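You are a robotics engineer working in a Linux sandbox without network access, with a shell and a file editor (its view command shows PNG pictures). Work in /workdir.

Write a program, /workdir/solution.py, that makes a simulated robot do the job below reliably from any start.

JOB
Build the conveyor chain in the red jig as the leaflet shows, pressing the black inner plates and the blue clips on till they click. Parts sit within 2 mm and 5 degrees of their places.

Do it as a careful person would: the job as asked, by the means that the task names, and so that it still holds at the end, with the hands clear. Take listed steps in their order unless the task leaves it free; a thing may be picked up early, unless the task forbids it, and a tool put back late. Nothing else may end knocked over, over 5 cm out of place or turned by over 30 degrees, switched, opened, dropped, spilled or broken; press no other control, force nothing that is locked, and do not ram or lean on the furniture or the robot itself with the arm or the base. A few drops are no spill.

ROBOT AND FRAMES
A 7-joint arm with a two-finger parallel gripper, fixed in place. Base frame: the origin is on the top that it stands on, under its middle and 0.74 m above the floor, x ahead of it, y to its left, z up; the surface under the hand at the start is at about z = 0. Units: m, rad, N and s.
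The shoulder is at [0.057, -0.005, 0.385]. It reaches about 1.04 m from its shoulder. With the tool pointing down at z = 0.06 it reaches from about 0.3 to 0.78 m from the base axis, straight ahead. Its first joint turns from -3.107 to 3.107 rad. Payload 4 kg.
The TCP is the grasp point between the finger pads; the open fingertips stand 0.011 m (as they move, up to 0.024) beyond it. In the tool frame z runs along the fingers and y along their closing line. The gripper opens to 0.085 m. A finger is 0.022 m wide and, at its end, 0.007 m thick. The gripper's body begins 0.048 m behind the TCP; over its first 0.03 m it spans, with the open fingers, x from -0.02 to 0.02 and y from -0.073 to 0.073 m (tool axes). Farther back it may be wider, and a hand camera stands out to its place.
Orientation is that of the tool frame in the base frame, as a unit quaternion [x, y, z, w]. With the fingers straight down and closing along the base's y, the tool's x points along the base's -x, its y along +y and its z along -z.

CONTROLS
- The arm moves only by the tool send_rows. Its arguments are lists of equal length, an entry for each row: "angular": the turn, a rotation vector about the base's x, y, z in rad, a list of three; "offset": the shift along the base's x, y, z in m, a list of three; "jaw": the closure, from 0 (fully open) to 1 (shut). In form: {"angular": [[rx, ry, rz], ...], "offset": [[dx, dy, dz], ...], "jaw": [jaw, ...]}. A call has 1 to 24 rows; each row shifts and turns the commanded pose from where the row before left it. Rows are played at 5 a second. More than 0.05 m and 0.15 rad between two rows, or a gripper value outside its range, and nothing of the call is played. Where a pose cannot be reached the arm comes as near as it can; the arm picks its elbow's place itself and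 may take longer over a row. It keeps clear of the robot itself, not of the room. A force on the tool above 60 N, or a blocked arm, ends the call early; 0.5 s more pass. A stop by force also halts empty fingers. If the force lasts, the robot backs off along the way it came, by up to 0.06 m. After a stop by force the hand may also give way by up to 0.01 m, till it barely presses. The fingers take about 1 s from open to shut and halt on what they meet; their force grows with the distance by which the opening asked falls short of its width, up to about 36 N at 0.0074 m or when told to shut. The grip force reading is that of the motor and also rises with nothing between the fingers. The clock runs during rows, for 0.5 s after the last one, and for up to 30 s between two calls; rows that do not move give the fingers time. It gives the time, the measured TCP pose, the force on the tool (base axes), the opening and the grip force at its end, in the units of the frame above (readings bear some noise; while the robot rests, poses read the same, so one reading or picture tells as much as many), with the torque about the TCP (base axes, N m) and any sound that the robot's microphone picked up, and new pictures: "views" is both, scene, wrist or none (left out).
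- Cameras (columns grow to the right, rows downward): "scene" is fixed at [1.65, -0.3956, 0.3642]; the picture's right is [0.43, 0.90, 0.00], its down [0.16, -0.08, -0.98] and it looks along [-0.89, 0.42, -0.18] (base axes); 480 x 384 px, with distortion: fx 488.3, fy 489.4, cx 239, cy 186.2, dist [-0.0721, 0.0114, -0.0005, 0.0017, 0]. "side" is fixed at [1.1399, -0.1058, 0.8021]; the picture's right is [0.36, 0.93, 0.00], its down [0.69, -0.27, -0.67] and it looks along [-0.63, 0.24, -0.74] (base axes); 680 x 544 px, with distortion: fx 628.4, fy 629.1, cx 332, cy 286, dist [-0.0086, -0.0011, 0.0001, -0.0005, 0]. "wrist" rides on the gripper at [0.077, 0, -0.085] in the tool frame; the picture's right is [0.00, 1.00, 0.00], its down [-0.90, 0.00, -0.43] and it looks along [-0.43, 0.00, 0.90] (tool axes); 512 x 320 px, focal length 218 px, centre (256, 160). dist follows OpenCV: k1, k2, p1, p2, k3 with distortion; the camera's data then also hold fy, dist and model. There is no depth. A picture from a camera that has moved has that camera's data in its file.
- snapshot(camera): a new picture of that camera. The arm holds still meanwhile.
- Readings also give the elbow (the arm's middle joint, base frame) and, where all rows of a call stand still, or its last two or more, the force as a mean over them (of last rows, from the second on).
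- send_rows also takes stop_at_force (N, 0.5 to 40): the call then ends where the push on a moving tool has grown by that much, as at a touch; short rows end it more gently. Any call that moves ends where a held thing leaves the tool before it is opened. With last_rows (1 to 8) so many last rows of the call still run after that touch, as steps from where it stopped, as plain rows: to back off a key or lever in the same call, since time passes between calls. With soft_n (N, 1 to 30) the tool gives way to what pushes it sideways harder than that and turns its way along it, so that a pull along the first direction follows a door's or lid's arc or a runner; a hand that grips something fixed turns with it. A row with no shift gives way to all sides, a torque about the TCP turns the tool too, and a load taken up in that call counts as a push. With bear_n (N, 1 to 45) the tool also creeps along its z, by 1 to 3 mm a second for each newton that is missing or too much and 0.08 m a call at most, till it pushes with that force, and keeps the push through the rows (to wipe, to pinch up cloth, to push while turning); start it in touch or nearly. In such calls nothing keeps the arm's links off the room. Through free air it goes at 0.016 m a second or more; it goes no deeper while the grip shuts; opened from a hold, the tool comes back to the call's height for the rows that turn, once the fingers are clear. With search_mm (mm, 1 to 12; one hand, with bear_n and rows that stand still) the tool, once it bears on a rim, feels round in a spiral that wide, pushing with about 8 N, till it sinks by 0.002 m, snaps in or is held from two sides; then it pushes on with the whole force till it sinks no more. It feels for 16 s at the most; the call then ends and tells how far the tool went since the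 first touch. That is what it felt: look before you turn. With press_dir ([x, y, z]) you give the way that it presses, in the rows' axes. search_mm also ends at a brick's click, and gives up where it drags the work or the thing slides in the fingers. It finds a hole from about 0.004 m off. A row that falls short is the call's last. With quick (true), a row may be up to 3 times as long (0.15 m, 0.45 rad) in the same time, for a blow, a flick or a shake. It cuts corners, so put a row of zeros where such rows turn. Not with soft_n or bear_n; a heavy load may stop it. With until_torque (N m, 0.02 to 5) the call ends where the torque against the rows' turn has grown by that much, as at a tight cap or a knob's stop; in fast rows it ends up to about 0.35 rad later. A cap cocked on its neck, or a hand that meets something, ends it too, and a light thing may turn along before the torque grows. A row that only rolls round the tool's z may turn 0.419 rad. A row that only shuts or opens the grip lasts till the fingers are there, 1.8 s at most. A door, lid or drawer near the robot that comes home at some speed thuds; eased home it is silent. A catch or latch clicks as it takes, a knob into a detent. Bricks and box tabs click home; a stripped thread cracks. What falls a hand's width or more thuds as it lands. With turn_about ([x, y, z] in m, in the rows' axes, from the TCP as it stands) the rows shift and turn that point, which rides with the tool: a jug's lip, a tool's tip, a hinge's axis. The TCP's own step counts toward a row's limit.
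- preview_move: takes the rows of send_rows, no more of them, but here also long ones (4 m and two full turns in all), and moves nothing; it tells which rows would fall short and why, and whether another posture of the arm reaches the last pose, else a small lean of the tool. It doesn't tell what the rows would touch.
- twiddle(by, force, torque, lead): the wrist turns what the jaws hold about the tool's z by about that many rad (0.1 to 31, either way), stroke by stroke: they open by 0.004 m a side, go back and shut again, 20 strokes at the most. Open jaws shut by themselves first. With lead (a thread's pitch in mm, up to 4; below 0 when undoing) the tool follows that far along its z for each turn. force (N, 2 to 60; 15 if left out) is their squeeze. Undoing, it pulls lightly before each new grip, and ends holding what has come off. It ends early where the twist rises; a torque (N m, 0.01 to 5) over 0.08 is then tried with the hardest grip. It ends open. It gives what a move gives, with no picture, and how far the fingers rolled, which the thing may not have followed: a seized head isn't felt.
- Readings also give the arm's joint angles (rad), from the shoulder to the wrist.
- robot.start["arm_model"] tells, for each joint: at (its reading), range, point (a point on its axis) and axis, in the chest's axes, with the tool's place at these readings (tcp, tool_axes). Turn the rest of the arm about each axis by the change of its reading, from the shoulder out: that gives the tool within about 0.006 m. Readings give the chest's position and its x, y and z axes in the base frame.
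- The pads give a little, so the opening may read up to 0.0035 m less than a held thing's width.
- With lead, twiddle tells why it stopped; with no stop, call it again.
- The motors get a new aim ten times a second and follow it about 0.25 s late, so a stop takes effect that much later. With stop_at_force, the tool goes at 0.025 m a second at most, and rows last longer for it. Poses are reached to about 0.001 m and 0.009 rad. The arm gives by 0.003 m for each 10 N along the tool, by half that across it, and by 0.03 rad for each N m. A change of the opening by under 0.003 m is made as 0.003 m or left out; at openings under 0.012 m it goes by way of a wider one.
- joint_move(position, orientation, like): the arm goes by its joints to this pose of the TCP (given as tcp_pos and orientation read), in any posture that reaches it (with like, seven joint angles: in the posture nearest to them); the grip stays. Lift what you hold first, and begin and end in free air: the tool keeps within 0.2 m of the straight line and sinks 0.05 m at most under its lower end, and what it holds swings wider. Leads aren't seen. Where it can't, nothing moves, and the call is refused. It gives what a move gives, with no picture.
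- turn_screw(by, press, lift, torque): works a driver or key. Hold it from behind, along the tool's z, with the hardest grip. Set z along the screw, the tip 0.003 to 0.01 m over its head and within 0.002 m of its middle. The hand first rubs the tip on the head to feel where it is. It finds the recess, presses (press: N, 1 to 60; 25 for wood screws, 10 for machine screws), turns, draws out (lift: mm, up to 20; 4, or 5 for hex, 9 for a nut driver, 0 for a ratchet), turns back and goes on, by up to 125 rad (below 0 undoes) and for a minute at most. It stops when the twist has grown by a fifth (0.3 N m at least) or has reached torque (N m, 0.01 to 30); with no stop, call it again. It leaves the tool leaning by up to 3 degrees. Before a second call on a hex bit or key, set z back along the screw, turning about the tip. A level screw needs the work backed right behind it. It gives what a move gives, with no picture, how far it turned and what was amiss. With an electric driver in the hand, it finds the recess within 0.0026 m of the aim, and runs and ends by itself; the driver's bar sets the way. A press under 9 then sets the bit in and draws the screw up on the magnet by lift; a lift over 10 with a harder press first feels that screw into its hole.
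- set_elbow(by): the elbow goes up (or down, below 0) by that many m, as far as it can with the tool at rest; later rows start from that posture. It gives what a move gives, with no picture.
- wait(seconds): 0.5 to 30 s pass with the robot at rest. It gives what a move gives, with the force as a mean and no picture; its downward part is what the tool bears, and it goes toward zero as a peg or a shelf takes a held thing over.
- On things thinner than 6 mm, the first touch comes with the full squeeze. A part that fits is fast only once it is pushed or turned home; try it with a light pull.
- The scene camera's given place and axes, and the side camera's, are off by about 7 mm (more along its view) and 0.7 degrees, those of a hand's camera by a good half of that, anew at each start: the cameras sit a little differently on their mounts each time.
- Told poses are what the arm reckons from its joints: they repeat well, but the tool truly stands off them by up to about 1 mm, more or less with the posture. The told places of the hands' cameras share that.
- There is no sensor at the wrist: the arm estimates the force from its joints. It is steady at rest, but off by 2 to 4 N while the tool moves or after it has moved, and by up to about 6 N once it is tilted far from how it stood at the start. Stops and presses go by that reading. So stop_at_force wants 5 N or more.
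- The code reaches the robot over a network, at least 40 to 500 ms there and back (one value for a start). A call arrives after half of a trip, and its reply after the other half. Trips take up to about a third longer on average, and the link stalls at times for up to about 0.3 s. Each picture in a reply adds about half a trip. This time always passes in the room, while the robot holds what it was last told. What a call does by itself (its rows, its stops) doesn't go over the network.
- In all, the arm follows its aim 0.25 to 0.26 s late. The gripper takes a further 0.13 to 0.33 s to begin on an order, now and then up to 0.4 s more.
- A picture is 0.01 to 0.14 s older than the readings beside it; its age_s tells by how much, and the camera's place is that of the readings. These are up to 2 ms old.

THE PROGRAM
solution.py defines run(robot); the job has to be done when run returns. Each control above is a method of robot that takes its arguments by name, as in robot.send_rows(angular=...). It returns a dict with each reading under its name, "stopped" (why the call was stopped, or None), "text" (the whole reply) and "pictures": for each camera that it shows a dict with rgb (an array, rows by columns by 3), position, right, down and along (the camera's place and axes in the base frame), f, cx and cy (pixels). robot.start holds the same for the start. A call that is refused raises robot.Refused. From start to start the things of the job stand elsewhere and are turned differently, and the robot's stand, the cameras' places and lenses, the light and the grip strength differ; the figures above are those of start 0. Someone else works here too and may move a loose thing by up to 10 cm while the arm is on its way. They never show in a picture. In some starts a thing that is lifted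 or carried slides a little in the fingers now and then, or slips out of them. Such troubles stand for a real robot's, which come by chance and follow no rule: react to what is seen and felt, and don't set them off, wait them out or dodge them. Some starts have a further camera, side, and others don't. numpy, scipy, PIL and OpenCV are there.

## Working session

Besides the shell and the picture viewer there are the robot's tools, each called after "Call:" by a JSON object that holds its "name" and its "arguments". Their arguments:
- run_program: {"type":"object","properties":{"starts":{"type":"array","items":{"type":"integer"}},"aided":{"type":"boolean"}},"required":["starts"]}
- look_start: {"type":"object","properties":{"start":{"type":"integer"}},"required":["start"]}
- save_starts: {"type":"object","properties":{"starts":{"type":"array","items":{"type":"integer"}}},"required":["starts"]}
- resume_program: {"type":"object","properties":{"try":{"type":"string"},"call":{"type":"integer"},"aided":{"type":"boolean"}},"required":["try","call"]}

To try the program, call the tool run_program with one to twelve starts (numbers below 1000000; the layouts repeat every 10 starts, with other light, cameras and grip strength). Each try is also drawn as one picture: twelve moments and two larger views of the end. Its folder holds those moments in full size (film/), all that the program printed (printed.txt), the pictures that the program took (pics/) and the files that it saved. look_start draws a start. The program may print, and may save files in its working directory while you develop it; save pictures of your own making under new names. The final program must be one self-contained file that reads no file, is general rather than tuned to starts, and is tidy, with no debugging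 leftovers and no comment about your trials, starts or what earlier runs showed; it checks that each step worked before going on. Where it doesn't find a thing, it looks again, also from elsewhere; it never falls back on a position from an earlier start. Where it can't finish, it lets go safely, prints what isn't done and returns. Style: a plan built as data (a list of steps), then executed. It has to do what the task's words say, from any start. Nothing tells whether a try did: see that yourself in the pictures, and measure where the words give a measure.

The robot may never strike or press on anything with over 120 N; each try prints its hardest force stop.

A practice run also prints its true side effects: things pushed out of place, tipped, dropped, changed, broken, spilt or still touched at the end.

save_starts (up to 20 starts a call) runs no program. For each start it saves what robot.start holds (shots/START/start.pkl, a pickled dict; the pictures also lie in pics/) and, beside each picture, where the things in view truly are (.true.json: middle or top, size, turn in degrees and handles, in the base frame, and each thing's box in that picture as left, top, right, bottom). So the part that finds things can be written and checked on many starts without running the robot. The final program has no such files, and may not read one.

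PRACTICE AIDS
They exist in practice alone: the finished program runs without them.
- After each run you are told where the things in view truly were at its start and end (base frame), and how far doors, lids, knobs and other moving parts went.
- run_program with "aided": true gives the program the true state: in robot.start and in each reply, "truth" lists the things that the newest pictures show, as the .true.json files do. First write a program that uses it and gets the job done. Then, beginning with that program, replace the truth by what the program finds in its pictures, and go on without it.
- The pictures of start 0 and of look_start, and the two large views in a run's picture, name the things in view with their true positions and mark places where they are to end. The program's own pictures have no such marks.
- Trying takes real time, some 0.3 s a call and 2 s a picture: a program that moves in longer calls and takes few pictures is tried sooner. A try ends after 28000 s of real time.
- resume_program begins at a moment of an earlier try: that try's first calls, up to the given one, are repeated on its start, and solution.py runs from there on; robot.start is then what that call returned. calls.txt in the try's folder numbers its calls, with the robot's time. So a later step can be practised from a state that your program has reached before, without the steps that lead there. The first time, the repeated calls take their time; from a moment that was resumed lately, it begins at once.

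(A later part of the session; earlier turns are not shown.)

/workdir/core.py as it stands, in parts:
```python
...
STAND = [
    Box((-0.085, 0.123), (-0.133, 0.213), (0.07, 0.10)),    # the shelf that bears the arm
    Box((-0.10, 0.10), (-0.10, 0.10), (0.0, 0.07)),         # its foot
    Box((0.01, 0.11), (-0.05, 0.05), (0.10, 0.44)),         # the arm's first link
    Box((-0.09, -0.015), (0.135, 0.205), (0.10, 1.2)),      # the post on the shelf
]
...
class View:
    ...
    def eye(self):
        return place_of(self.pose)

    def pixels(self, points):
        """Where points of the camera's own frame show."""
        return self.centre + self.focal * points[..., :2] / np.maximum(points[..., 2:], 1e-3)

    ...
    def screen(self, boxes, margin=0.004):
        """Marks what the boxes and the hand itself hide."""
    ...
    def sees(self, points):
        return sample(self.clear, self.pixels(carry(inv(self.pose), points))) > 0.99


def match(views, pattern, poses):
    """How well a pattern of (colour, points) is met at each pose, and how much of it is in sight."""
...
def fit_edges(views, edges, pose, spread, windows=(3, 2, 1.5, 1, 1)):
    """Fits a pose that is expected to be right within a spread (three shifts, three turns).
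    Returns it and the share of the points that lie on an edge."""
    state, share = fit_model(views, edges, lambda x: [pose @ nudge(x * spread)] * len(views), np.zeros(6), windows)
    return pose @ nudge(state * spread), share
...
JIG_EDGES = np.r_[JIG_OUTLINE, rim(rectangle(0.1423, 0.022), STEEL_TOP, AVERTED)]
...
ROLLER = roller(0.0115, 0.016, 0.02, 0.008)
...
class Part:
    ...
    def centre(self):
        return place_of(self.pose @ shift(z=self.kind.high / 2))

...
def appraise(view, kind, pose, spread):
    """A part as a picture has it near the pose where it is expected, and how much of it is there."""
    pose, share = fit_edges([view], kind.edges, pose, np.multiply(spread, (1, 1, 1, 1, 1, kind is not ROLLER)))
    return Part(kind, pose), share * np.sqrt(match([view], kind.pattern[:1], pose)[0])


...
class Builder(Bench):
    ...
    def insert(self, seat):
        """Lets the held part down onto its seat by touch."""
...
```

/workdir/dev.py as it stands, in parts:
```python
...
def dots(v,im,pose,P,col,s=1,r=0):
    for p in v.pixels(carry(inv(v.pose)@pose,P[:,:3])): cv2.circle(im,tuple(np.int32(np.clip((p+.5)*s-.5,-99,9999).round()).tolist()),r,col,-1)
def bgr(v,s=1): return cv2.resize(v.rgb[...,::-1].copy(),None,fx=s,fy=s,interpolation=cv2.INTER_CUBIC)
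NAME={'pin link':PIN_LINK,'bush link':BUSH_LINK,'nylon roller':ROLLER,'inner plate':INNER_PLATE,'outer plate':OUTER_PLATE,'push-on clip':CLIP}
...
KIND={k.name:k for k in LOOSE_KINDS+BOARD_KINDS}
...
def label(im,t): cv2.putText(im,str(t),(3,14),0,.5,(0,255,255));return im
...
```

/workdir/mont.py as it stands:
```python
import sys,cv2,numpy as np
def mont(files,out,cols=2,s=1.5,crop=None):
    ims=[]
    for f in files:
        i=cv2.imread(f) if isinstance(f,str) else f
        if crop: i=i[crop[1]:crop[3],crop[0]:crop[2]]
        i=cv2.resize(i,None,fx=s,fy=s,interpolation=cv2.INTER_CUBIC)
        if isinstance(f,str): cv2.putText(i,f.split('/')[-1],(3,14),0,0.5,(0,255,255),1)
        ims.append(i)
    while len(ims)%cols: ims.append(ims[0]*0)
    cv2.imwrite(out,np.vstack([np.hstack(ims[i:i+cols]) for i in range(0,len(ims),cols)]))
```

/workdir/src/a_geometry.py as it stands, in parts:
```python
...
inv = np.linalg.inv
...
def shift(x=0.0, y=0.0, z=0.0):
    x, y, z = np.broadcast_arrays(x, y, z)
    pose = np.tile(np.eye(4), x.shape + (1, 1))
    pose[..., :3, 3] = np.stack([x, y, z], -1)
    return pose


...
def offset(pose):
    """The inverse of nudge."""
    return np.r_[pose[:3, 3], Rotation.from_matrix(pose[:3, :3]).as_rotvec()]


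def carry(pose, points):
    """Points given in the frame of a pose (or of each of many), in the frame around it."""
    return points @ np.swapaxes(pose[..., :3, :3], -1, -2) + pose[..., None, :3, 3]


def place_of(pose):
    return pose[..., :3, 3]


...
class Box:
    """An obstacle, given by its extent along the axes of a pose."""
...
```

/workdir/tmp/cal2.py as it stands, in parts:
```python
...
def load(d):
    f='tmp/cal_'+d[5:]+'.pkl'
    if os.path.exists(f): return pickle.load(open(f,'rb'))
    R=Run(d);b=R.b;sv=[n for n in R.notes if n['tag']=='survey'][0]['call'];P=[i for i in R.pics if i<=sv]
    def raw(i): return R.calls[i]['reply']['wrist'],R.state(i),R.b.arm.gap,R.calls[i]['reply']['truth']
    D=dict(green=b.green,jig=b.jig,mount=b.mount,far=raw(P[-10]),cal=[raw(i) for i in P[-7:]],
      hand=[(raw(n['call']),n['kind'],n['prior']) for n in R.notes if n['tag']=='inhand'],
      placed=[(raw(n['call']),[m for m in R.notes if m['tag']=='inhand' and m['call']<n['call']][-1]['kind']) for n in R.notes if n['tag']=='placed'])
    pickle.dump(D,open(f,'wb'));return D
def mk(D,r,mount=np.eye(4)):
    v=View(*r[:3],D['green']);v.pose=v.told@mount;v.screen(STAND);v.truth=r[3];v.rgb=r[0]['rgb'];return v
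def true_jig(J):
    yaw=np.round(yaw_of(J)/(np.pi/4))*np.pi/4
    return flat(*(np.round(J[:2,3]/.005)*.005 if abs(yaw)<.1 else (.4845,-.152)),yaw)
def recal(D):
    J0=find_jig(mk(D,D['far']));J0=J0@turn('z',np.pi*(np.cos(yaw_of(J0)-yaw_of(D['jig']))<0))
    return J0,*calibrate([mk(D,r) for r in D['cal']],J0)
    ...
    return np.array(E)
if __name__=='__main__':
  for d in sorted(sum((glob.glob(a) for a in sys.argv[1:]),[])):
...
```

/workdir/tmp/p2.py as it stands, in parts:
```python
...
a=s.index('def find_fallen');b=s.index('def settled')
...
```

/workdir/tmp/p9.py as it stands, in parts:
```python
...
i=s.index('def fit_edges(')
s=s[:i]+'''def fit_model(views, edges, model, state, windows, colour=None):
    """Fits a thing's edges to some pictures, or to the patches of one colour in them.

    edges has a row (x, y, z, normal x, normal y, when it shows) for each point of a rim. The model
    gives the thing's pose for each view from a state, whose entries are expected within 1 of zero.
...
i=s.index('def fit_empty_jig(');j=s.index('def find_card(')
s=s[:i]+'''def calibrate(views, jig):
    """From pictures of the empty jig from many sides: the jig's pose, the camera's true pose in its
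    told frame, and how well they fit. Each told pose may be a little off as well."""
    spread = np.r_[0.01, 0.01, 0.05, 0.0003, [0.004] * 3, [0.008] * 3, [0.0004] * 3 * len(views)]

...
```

```bash
cd /workdir
cat > tmp/cal3.py <<'E'
import sys;sys.path.insert(0,'/workdir/tmp')
from cal2 import *
ims=[]
for d in sys.argv[1:]:
    D=load('runs/'+d);T=true_jig(D['jig']);J0,J,M,s=recal(D);print(d,offset(inv(T)@J)*1e3)
    for n,(r,k,prior) in enumerate(D['hand'][:12]):
        k=KIND[k];v=mk(D,r,M);v.screen([],margin=.002);p,s=appraise(v,k,prior,(0.0015, 0.0015, 0.0006, 0.015, 0.015, 0.02))
        t=[t for t in v.truth if NAME[t['name']] is k and np.linalg.norm(t['centre']-p.centre)<.006 and t['tilt']<4]
        if not t: continue
        v.screen(STAND+[p.box,Box((-.155,.155),(-.0125,.0125),(0,.052),J)]);j,sh=fit_edges([v],JIG_EDGES,J,(0.0005, 0.0005, 0.0005, 0, 0, 0.002),(1.5,1,1))
        at=carry(inv(T),p.centre[None])[0];seat=shift(at[0]);e=place_of(inv(T@seat)@j@seat)
        print(' ',k.name[:4],'at',(at*1e3).round(0)[:2],'eye',(carry(inv(T),v.eye[None])[0]-at)[:2]*1e3,'part',T[:3,:3].T@(p.centre-t[0]['centre'])*1e3,'jig',e*1e3,'%.2f %.2f'%(s,sh))
        if n in(3,7):
            im=bgr(v,2);E=JIG_EDGES;to=place_of(inv(j)@v.pose)-E[:,:3];E=E[(to[:,:2]*E[:,3:5]).sum(1)*E[:,5]>=0];E=E[v.sees(carry(j,E[:,:3]))];dots(v,im,j,E,(0,255,0),2,1);ims.append(label(im[:440,100:924].copy(),d))
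mont(ims,'tmp/a.png',2,1)
E
python3 tmp/cal3.py 025_start211 025_start254
```

```text
025_start211 [1.6 0.4 0.1 0.  0.  3.6]
  pin  at [ -7. -65.] eye [-0.6 86.4] part [ 0.6 -2.1 -0. ] jig [ 1.   0.2 -0.6] 0.43 0.94
  pin  at [ 12. -67.] eye [-0.5 95.2] part [ 1.2 -1.8  1. ] jig [1.9 0.7 0.3] 0.47 0.92
  bush at [-59.  66.] eye [  0.8 -76.8] part [ 1.  -0.1  0.9] jig [ 1.1  0.6 -1. ] 0.80 0.97
  bush at [  3. -65.] eye [ -2.  100.1] part [1.  0.5 1. ] jig [1.6 0.4 0.1] 0.76 0.00
  bush at [142. -64.] eye [ -1.8 100.6] part [1.6 1.2 1.5] jig [1.6 0.9 0.1] 0.78 0.00
  roll at [-163.   66.] eye [ 62.  -59.9] part [1.3 0.5 0.5] jig [ 1.8  0.3 -0.3] 0.63 0.92
  roll at [-113.   66.] eye [ 54.7 -52.6] part [ 1.7  0.5 -0.2] jig [ 1.7  0.2 -0.4] 0.82 0.95
  roll at [-63. -64.] eye [52.1 53.9] part [ 1.1 -0.1 -0. ] jig [ 1.2  0.4 -0.7] 0.42 0.97
  roll at [-14.  65.] eye [ 55.2 -53.6] part [ 0.8  0.9 -0.5] jig [ 1.5  0.4 -0.5] 0.71 0.98
  roll at [37. 65.] eye [ 68.9 -65.5] part [0.8 0.1 0.3] jig [ 1.5  0.3 -0.6] 0.61 0.98
  roll at [ 37. -65.] eye [53.3 55.9] part [ 1.5 -0.2  0.1] jig [ 1.6  0.5 -0.7] 0.40 0.98
025_start254 [ 0.7  0.8 -0.1  0.   0.   0.3]
  pin  at [-8. 66.] eye [ -1.7 -87.2] part [0.2 0.8 0.5] jig [ 0.7  0.9 -0.1] 0.67 0.97
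  pin  at [51. 68.] eye [ -1.7 -35.1] part [ 0.5  0.7 -0.2] jig [ 0.6  0.1 -0.7] 0.56 0.94
  bush at [-59.  66.] eye [ -2.2 -87. ] part [0.9 1.3 0.3] jig [ 0.8  0.6 -0.2] 0.71 0.97
  bush at [ 1. 65.] eye [  -2.1 -101.1] part [1.5 0.2 1.2] jig [ 0.7  0.8 -0.1] 0.78 0.00
  bush at [142.  65.] eye [ -2.7 -86. ] part [0.5 0.7 0.7] jig [ 0.9  0.7 -0.2] 0.78 0.97
  roll at [-84. -63.] eye [-19.6  84.7] part [0.7 1.4 0.4] jig [ 0.7  0.9 -0.5] 0.50 0.91
  roll at [-113.   64.] eye [ 17.9 -75.2] part [1.2 0.4 1. ] jig [ 0.8  0.7 -0.4] 0.67 0.96
  roll at [-65.  66.] eye [ 53.9 -56.3] part [ 0.8  1.1 -0.5] jig [ 0.3  0.7 -0.5] 0.74 0.97
  roll at [-15. -63.] eye [57.4 53.5] part [ 0.4  0.3 -0.1] jig [ 0.5  1.  -0.3] 0.48 0.97
  roll at [36. 67.] eye [ 53.1 -57.6] part [ 0.8  0.7 -0.2] jig [ 0.9  0.7 -0.8] 0.69 0.98
  roll at [85. 67.] eye [ 54.  -56.9] part [ 0.5  0.5 -0.3] jig [ 1.   0.8 -0.6] 0.78 0.97
```

View /workdir/tmp/a.png

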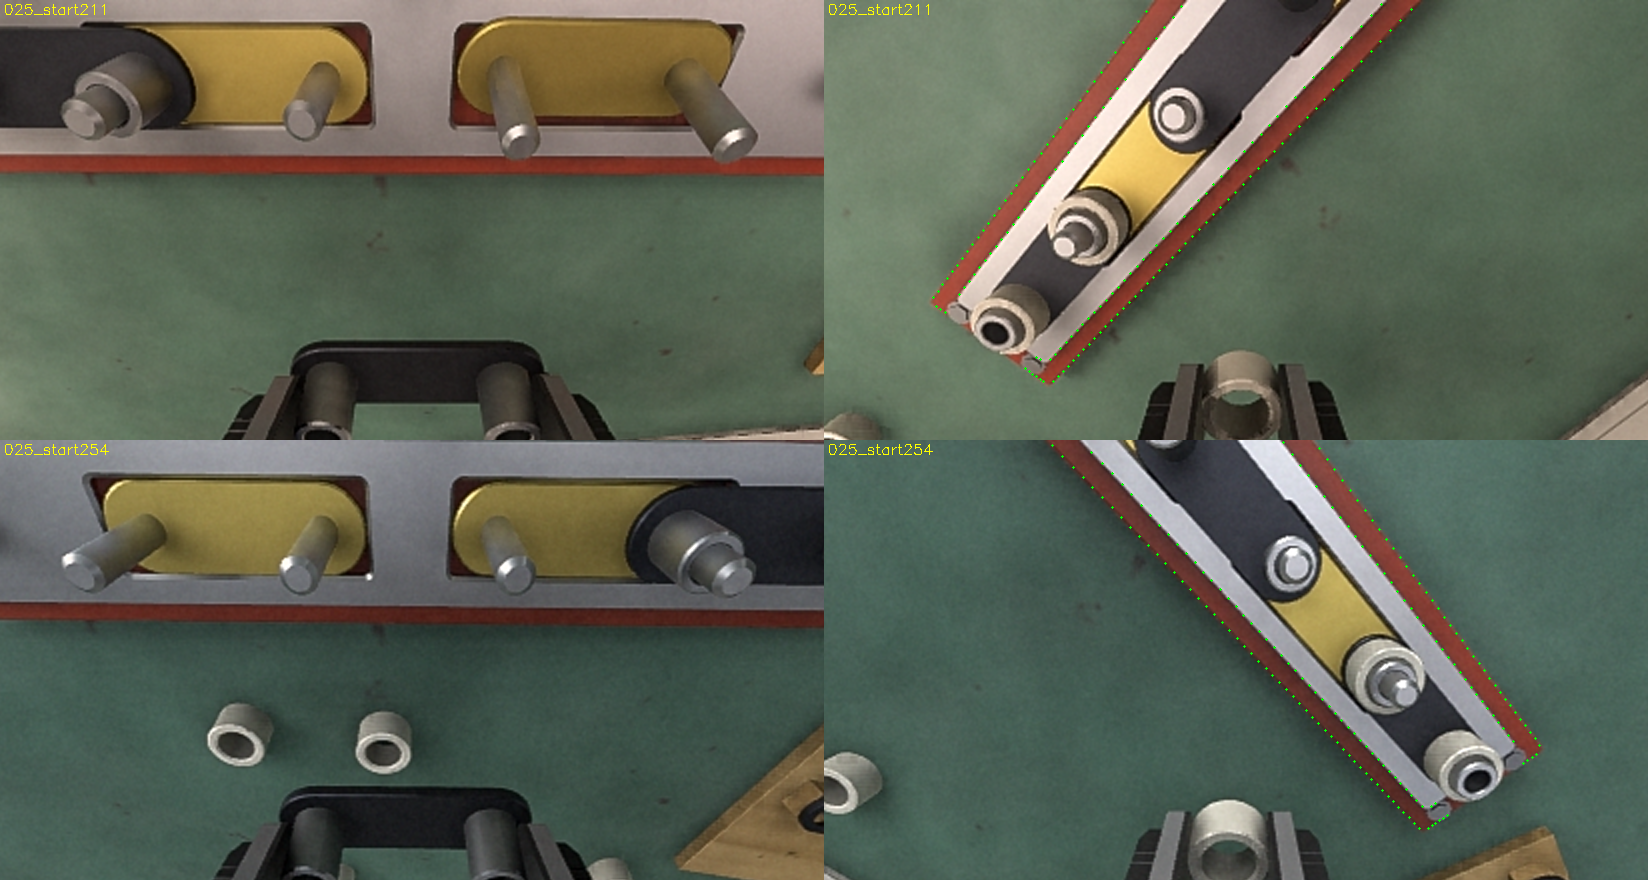

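```bash
cd /workdir; sed -i 's/far=raw(P\[-10\]),cal=\[raw(i) for i in P\[-7:\]\]/far=raw(P[-10 if d[5:8]>"013" else -8]),cal=[raw(i) for i in P[-7 if d[5:8]>"013" else -5:]]/' tmp/cal2.py
cat > tmp/mkhand.py <<'E'
import sys;sys.path.insert(0,'/workdir/tmp')
from cal2 import *
out=[]
for d in sorted(sum((glob.glob(a) for a in sys.argv[2:]),[])):
    D=load(d);T=true_jig(D['jig']);J0,J,M,s=recal(D);print(d[5:],'%.2f'%s,offset(inv(T)@J)[[0,1,5]]*1e3,end='; ',flush=True)
    for r,k,prior in D['hand']:
        v=mk(D,r,M);v.screen([],margin=.002);c=Part(KIND[k],prior).centre
        t=[t for t in v.truth if NAME[t['name']].name==k and np.linalg.norm(t['centre']-c)<.004 and t['tilt']<3]
        if not t: continue
        v.colours={n:np.float16(v.colours[n]) for n in('yellow','black','grey','blue','table')};v.image=np.float16(v.image);v.clear=np.float16(v.clear);v.truth=None
        out.append((d[5:],v,k,prior,carry(J@inv(T),np.array([t[0]['centre']]))[0]))
pickle.dump(out,open(sys.argv[1],'wb'))
E
cat > tmp/evhand.py <<'E'
import sys,pickle;sys.path.insert(0,'/workdir')
from dev import *
import core
from collections import defaultdict
def data():
    H=pickle.load(open('tmp/hand1.pkl','rb'))+pickle.load(open('tmp/hand2.pkl','rb'))
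    for d,v,k,p,t in H:
        v.colours={n:np.float32(c) for n,c in v.colours.items()};v.colours['white']=v.colours['grey'];v.image0=v.image=np.float32(v.image);v.clear=np.float32(v.clear)
    return H
def report(name,H,f):
    S=defaultdict(list)
    for d,v,k,prior,t in H:
        p,s=f(v,KIND[k],prior);a=v.tool[:3,0]*(1,1,0);a/=np.linalg.norm(a);e=(p.centre-t)*1e3;S[k].append((e@a,e@v.tool[:3,1],s))
    print('%-14s'%name,' | '.join('%s %+.1f±%.2f m%.1f y%.2f s%.2f/%.2f'%(k[:3],x[:,0].mean(),x[:,0].std(),abs(x[:,0]).max(),np.sqrt((x[:,1]**2).mean()),x[:,2].min(),x[:,2].mean()) for k,x in ((k,np.array(x)) for k,x in S.items())),flush=True)
SP=(0.0015, 0.0015, 0.0006, 0.015, 0.015, 0.02)
def fitter(windows=(3,2,1.5,1,1),sp=SP):
    def f(v,k,prior):
        pose,share=fit_edges([v],k.edges,prior,np.multiply(sp,(1,1,1,1,1,k is not ROLLER)),windows)
        return Part(k,pose),share*np.sqrt(match([v],k.pattern[:1],pose)[0])
    return f
if __name__=='__main__':
    H=data();print(len(H))
    report('prior',H,lambda v,k,p:(Part(k,p),0));report('now',H,fitter());report('w2',H,fitter((2,1.5,1,1)));report('w1.5',H,fitter((1.5,1.5,1,1)))
    for name,tr in(('log',lambda i:np.log(i+.1)),('clip',lambda i:np.minimum(i,1.3)),('green3',lambda i:np.dstack([i,3*(i@np.float32([-.8,1,-.2]))])),('log+green',lambda i:np.dstack([.6*np.log(i+.15),3*(i@np.float32([-.8,1,-.2]))]))):
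        for h in H: h[1].image=np.float32(tr(h[1].image0))
        report(name,H,fitter());report(name+' w2',H,fitter((2,1.5,1,1)))
E
export OMP_NUM_THREADS=1; python3 tmp/mkhand.py tmp/hand1.pkl 'runs/025*' > tmp/o1 & python3 tmp/mkhand.py tmp/hand2.pkl 'runs/012*' 'runs/019_start4[38]' > tmp/o2; wait; cat tmp/o2; echo; python3 tmp/evhand.py
```

```text
012_start10 0.89 [-0.4 -0.3  1.2]; 012_start11 0.95 [ 0.8 -0.1  1. ]; 012_start12 0.91 [0.6 0.  1.7]; 012_start13 0.91 [-0.1  0.6  1.9]; 012_start14 0.93 [ 0.6  0.7 -2. ]; 012_start15 0.92 [0.2 0.3 3. ]; 012_start16 0.89 [-1.  -0.1  0.2]; 012_start17 0.91 [-1.9  1.2 15. ]; 012_start18 0.93 [1.1 0.2 2.5]; 012_start19 0.94 [0.  0.6 6. ]; 019_start43 0.93 [-0.6  0.1  0.5]; 019_start48 0.92 [-0.1  0.4  1.9]; 
366
prior          pin -0.1±1.04 m3.3 y0.62 s0.00/0.00 | bus +0.0±0.80 m2.2 y0.58 s0.00/0.00 | rol -0.1±0.62 m1.8 y0.56 s0.00/0.00 | inn -0.5±0.88 m2.2 y0.49 s0.00/0.00 | out -0.5±1.13 m3.2 y0.47 s0.00/0.00 | cli -0.3±0.53 m1.4 y0.50 s0.00/0.00
now            pin -0.6±0.83 m2.8 y0.55 s0.32/0.63 | bus +0.0±0.45 m1.2 y0.49 s0.57/0.74 | rol -0.0±0.52 m2.0 y0.44 s0.41/0.71 | inn -0.3±0.61 m1.5 y0.38 s0.74/0.84 | out -0.5±0.98 m2.4 y0.38 s0.46/0.69 | cli -0.2±0.46 m1.2 y0.41 s0.81/0.88
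w2             pin -0.5±0.85 m3.0 y0.55 s0.35/0.65 | bus +0.0±0.48 m1.5 y0.48 s0.47/0.74 | rol -0.0±0.52 m2.0 y0.44 s0.41/0.71 | inn -0.3±0.61 m1.5 y0.38 s0.76/0.84 | out -0.5±0.98 m2.4 y0.38 s0.46/0.69 | cli -0.2±0.46 m1.2 y0.41 s0.81/0.89
w1.5           pin -0.5±0.88 m2.9 y0.55 s0.19/0.63 | bus +0.0±0.48 m1.5 y0.47 s0.47/0.73 | rol -0.0±0.52 m2.0 y0.44 s0.43/0.71 | inn -0.3±0.61 m1.5 y0.38 s0.76/0.84 | out -0.5±0.98 m2.4 y0.37 s0.48/0.70 | cli -0.2±0.46 m1.2 y0.41 s0.81/0.89
log            pin -0.5±0.75 m2.7 y0.56 s0.43/0.67 | bus -0.1±0.49 m1.2 y0.58 s0.51/0.69 | rol +0.0±0.55 m2.1 y0.45 s0.40/0.69 | inn -0.4±0.66 m1.7 y0.38 s0.62/0.79 | out -0.5±0.92 m2.2 y0.38 s0.53/0.73 | cli -0.2±0.54 m1.4 y0.43 s0.67/0.86
log w2         pin -0.5±0.77 m2.9 y0.51 s0.41/0.67 | bus -0.1±0.52 m1.5 y0.57 s0.51/0.69 | rol +0.0±0.54 m2.1 y0.45 s0.39/0.69 | inn -0.4±0.66 m1.7 y0.38 s0.62/0.79 | out -0.5±0.91 m2.2 y0.37 s0.52/0.73 | cli -0.2±0.49 m1.3 y0.41 s0.69/0.86
clip           pin -0.5±0.77 m2.8 y0.48 s0.40/0.64 | bus +0.0±0.47 m1.3 y0.48 s0.50/0.71 | rol +0.1±0.57 m2.1 y0.44 s0.39/0.68 | inn -0.3±0.61 m1.5 y0.38 s0.74/0.84 | out -0.4±0.98 m2.1 y0.39 s0.46/0.70 | cli -0.1±0.47 m1.2 y0.42 s0.77/0.88
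clip w2        pin -0.5±0.85 m3.0 y0.54 s0.38/0.64 | bus -0.0±0.50 m1.6 y0.47 s0.44/0.70 | rol +0.1±0.57 m2.1 y0.44 s0.43/0.68 | inn -0.3±0.61 m1.5 y0.38 s0.74/0.84 | out -0.4±0.96 m2.1 y0.39 s0.48/0.71 | cli -0.1±0.47 m1.2 y0.42 s0.74/0.88
green3         pin -0.4±0.88 m2.7 y0.47 s0.31/0.67 | bus +0.0±0.44 m1.2 y0.46 s0.52/0.76 | rol +0.0±0.52 m2.0 y0.43 s0.46/0.75 | inn -0.3±0.62 m1.5 y0.37 s0.75/0.84 | out -0.5±0.97 m2.4 y0.37 s0.48/0.71 | cli -0.2±0.46 m1.2 y0.41 s0.79/0.88
green3 w2      pin -0.4±0.84 m3.0 y0.51 s0.33/0.68 | bus +0.0±0.47 m1.3 y0.46 s0.48/0.76 | rol +0.0±0.52 m2.0 y0.43 s0.47/0.75 | inn -0.3±0.62 m1.5 y0.37 s0.75/0.84 | out -0.5±0.98 m2.4 y0.37 s0.44/0.71 | cli -0.2±0.46 m1.2 y0.41 s0.79/0.88
log+green      pin -0.2±0.71 m2.8 y0.47 s0.38/0.71 | bus -0.1±0.48 m1.2 y0.47 s0.54/0.71 | rol +0.0±0.54 m2.0 y0.44 s0.47/0.71 | inn -0.4±0.66 m1.7 y0.37 s0.69/0.80 | out -0.3±0.88 m2.2 y0.38 s0.54/0.76 | cli -0.1±0.54 m1.4 y0.41 s0.71/0.86
log+green w2   pin -0.3±0.78 m2.9 y0.50 s0.38/0.70 | bus -0.1±0.51 m1.4 y0.50 s0.54/0.71 | rol +0.0±0.54 m2.0 y0.44 s0.49/0.71 | inn -0.4±0.66 m1.7 y0.37 s0.69/0.80 | out -0.2±0.84 m2.3 y0.37 s0.57/0.76 | cli -0.2±0.52 m1.3 y0.40 s0.69/0.86
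```

```bash
cd /workdir; cat > tmp/evhand2.py <<'E'
import sys;sys.path.insert(0,'/workdir/tmp')
from evhand import *
H=data();f=fitter();ims=[]
for kind in sys.argv[1:]:
    L=[]
    for d,v,k,prior,t in H:
        if k!=kind: continue
        K=KIND[k];p,s=f(v,K,prior);a=v.tool[:3,0]*(1,1,0);a/=np.linalg.norm(a);L.append(((p.centre-t)@a*1e3,d,v,p,t,s,(Part(K,prior).centre-t)@a*1e3))
    L.sort(key=lambda x:-abs(x[0]))
    print(kind,' '.join('%s:%.1f/%.1f/z%.1f'%(x[1][9:],x[0],x[6],(x[3].centre-x[4])[2]*1e3) for x in L[:16]))
    for e,d,v,p,t,s,_ in L[:8:2]:
        z=5;im=bgr(v,z);im=np.uint8((im*(110/np.exp(v.green[0]))).clip(0,255));E=p.kind.edges;to=place_of(inv(p.pose)@v.pose)-E[:,:3];E=E[(to[:,:2]*E[:,3:5]).sum(1)*E[:,5]>=0];E=E[v.sees(carry(p.pose,E[:,:3]))]
        dots(v,im,p.pose,E,(0,255,0),z,2);dots(v,im,shift(*(t-p.centre))@p.pose,E,(0,0,255),z,2)
        c=(v.pixels(carry(inv(v.pose),p.centre[None]))[0]*z).astype(int);x,y=max(c[0]-380,0),min(max(c[1]-300,0),320*z-600);ims.append(label(cv2.resize(im[y:y+600,x:x+760],None,fx=.55,fy=.55,interpolation=cv2.INTER_AREA),'%s %.1f'%(d,e)))
mont(ims,'tmp/a.png',4,1)
E
python3 tmp/evhand2.py 'pin link' 'outer plate'
```

```text
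pin link 17:-2.8/-3.3/z-0.2 11:-2.8/-0.6/z0.2 211:-2.5/-1.3/z-0.1 261:-2.4/-1.9/z0.0 211:-2.2/-1.1/z0.9 261:-1.8/-1.6/z-0.3 48:-1.2/-0.8/z-0.9 12:-1.2/0.0/z-0.4 17:-1.0/-0.3/z0.1 13:-1.0/-0.0/z-0.3 19:-1.0/-0.7/z0.9 15:-1.0/0.0/z-0.7 16:-1.0/0.4/z0.5 40:-0.9/-0.2/z-0.9 224:-0.9/0.8/z-0.2 215:-0.9/-1.2/z1.1
outer plate 260:-2.4/-2.2/z0.1 16:-2.2/-1.7/z-0.6 249:-2.0/-1.8/z0.1 297:-1.9/-1.7/z0.2 215:-1.8/-0.9/z-0.0 12:-1.7/-1.1/z-0.9 14:-1.6/-1.2/z-0.4 16:-1.5/-0.9/z-0.7 48:-1.5/-1.1/z0.5 262:1.4/2.1/z1.3 213:-1.4/-1.1/z-0.4 254:-1.4/-1.0/z-0.1 249:-1.3/-2.1/z-0.2 15:-1.3/-1.6/z-0.1 17:1.1/2.7/z-0.3 15:1.0/0.1/z0.2
```

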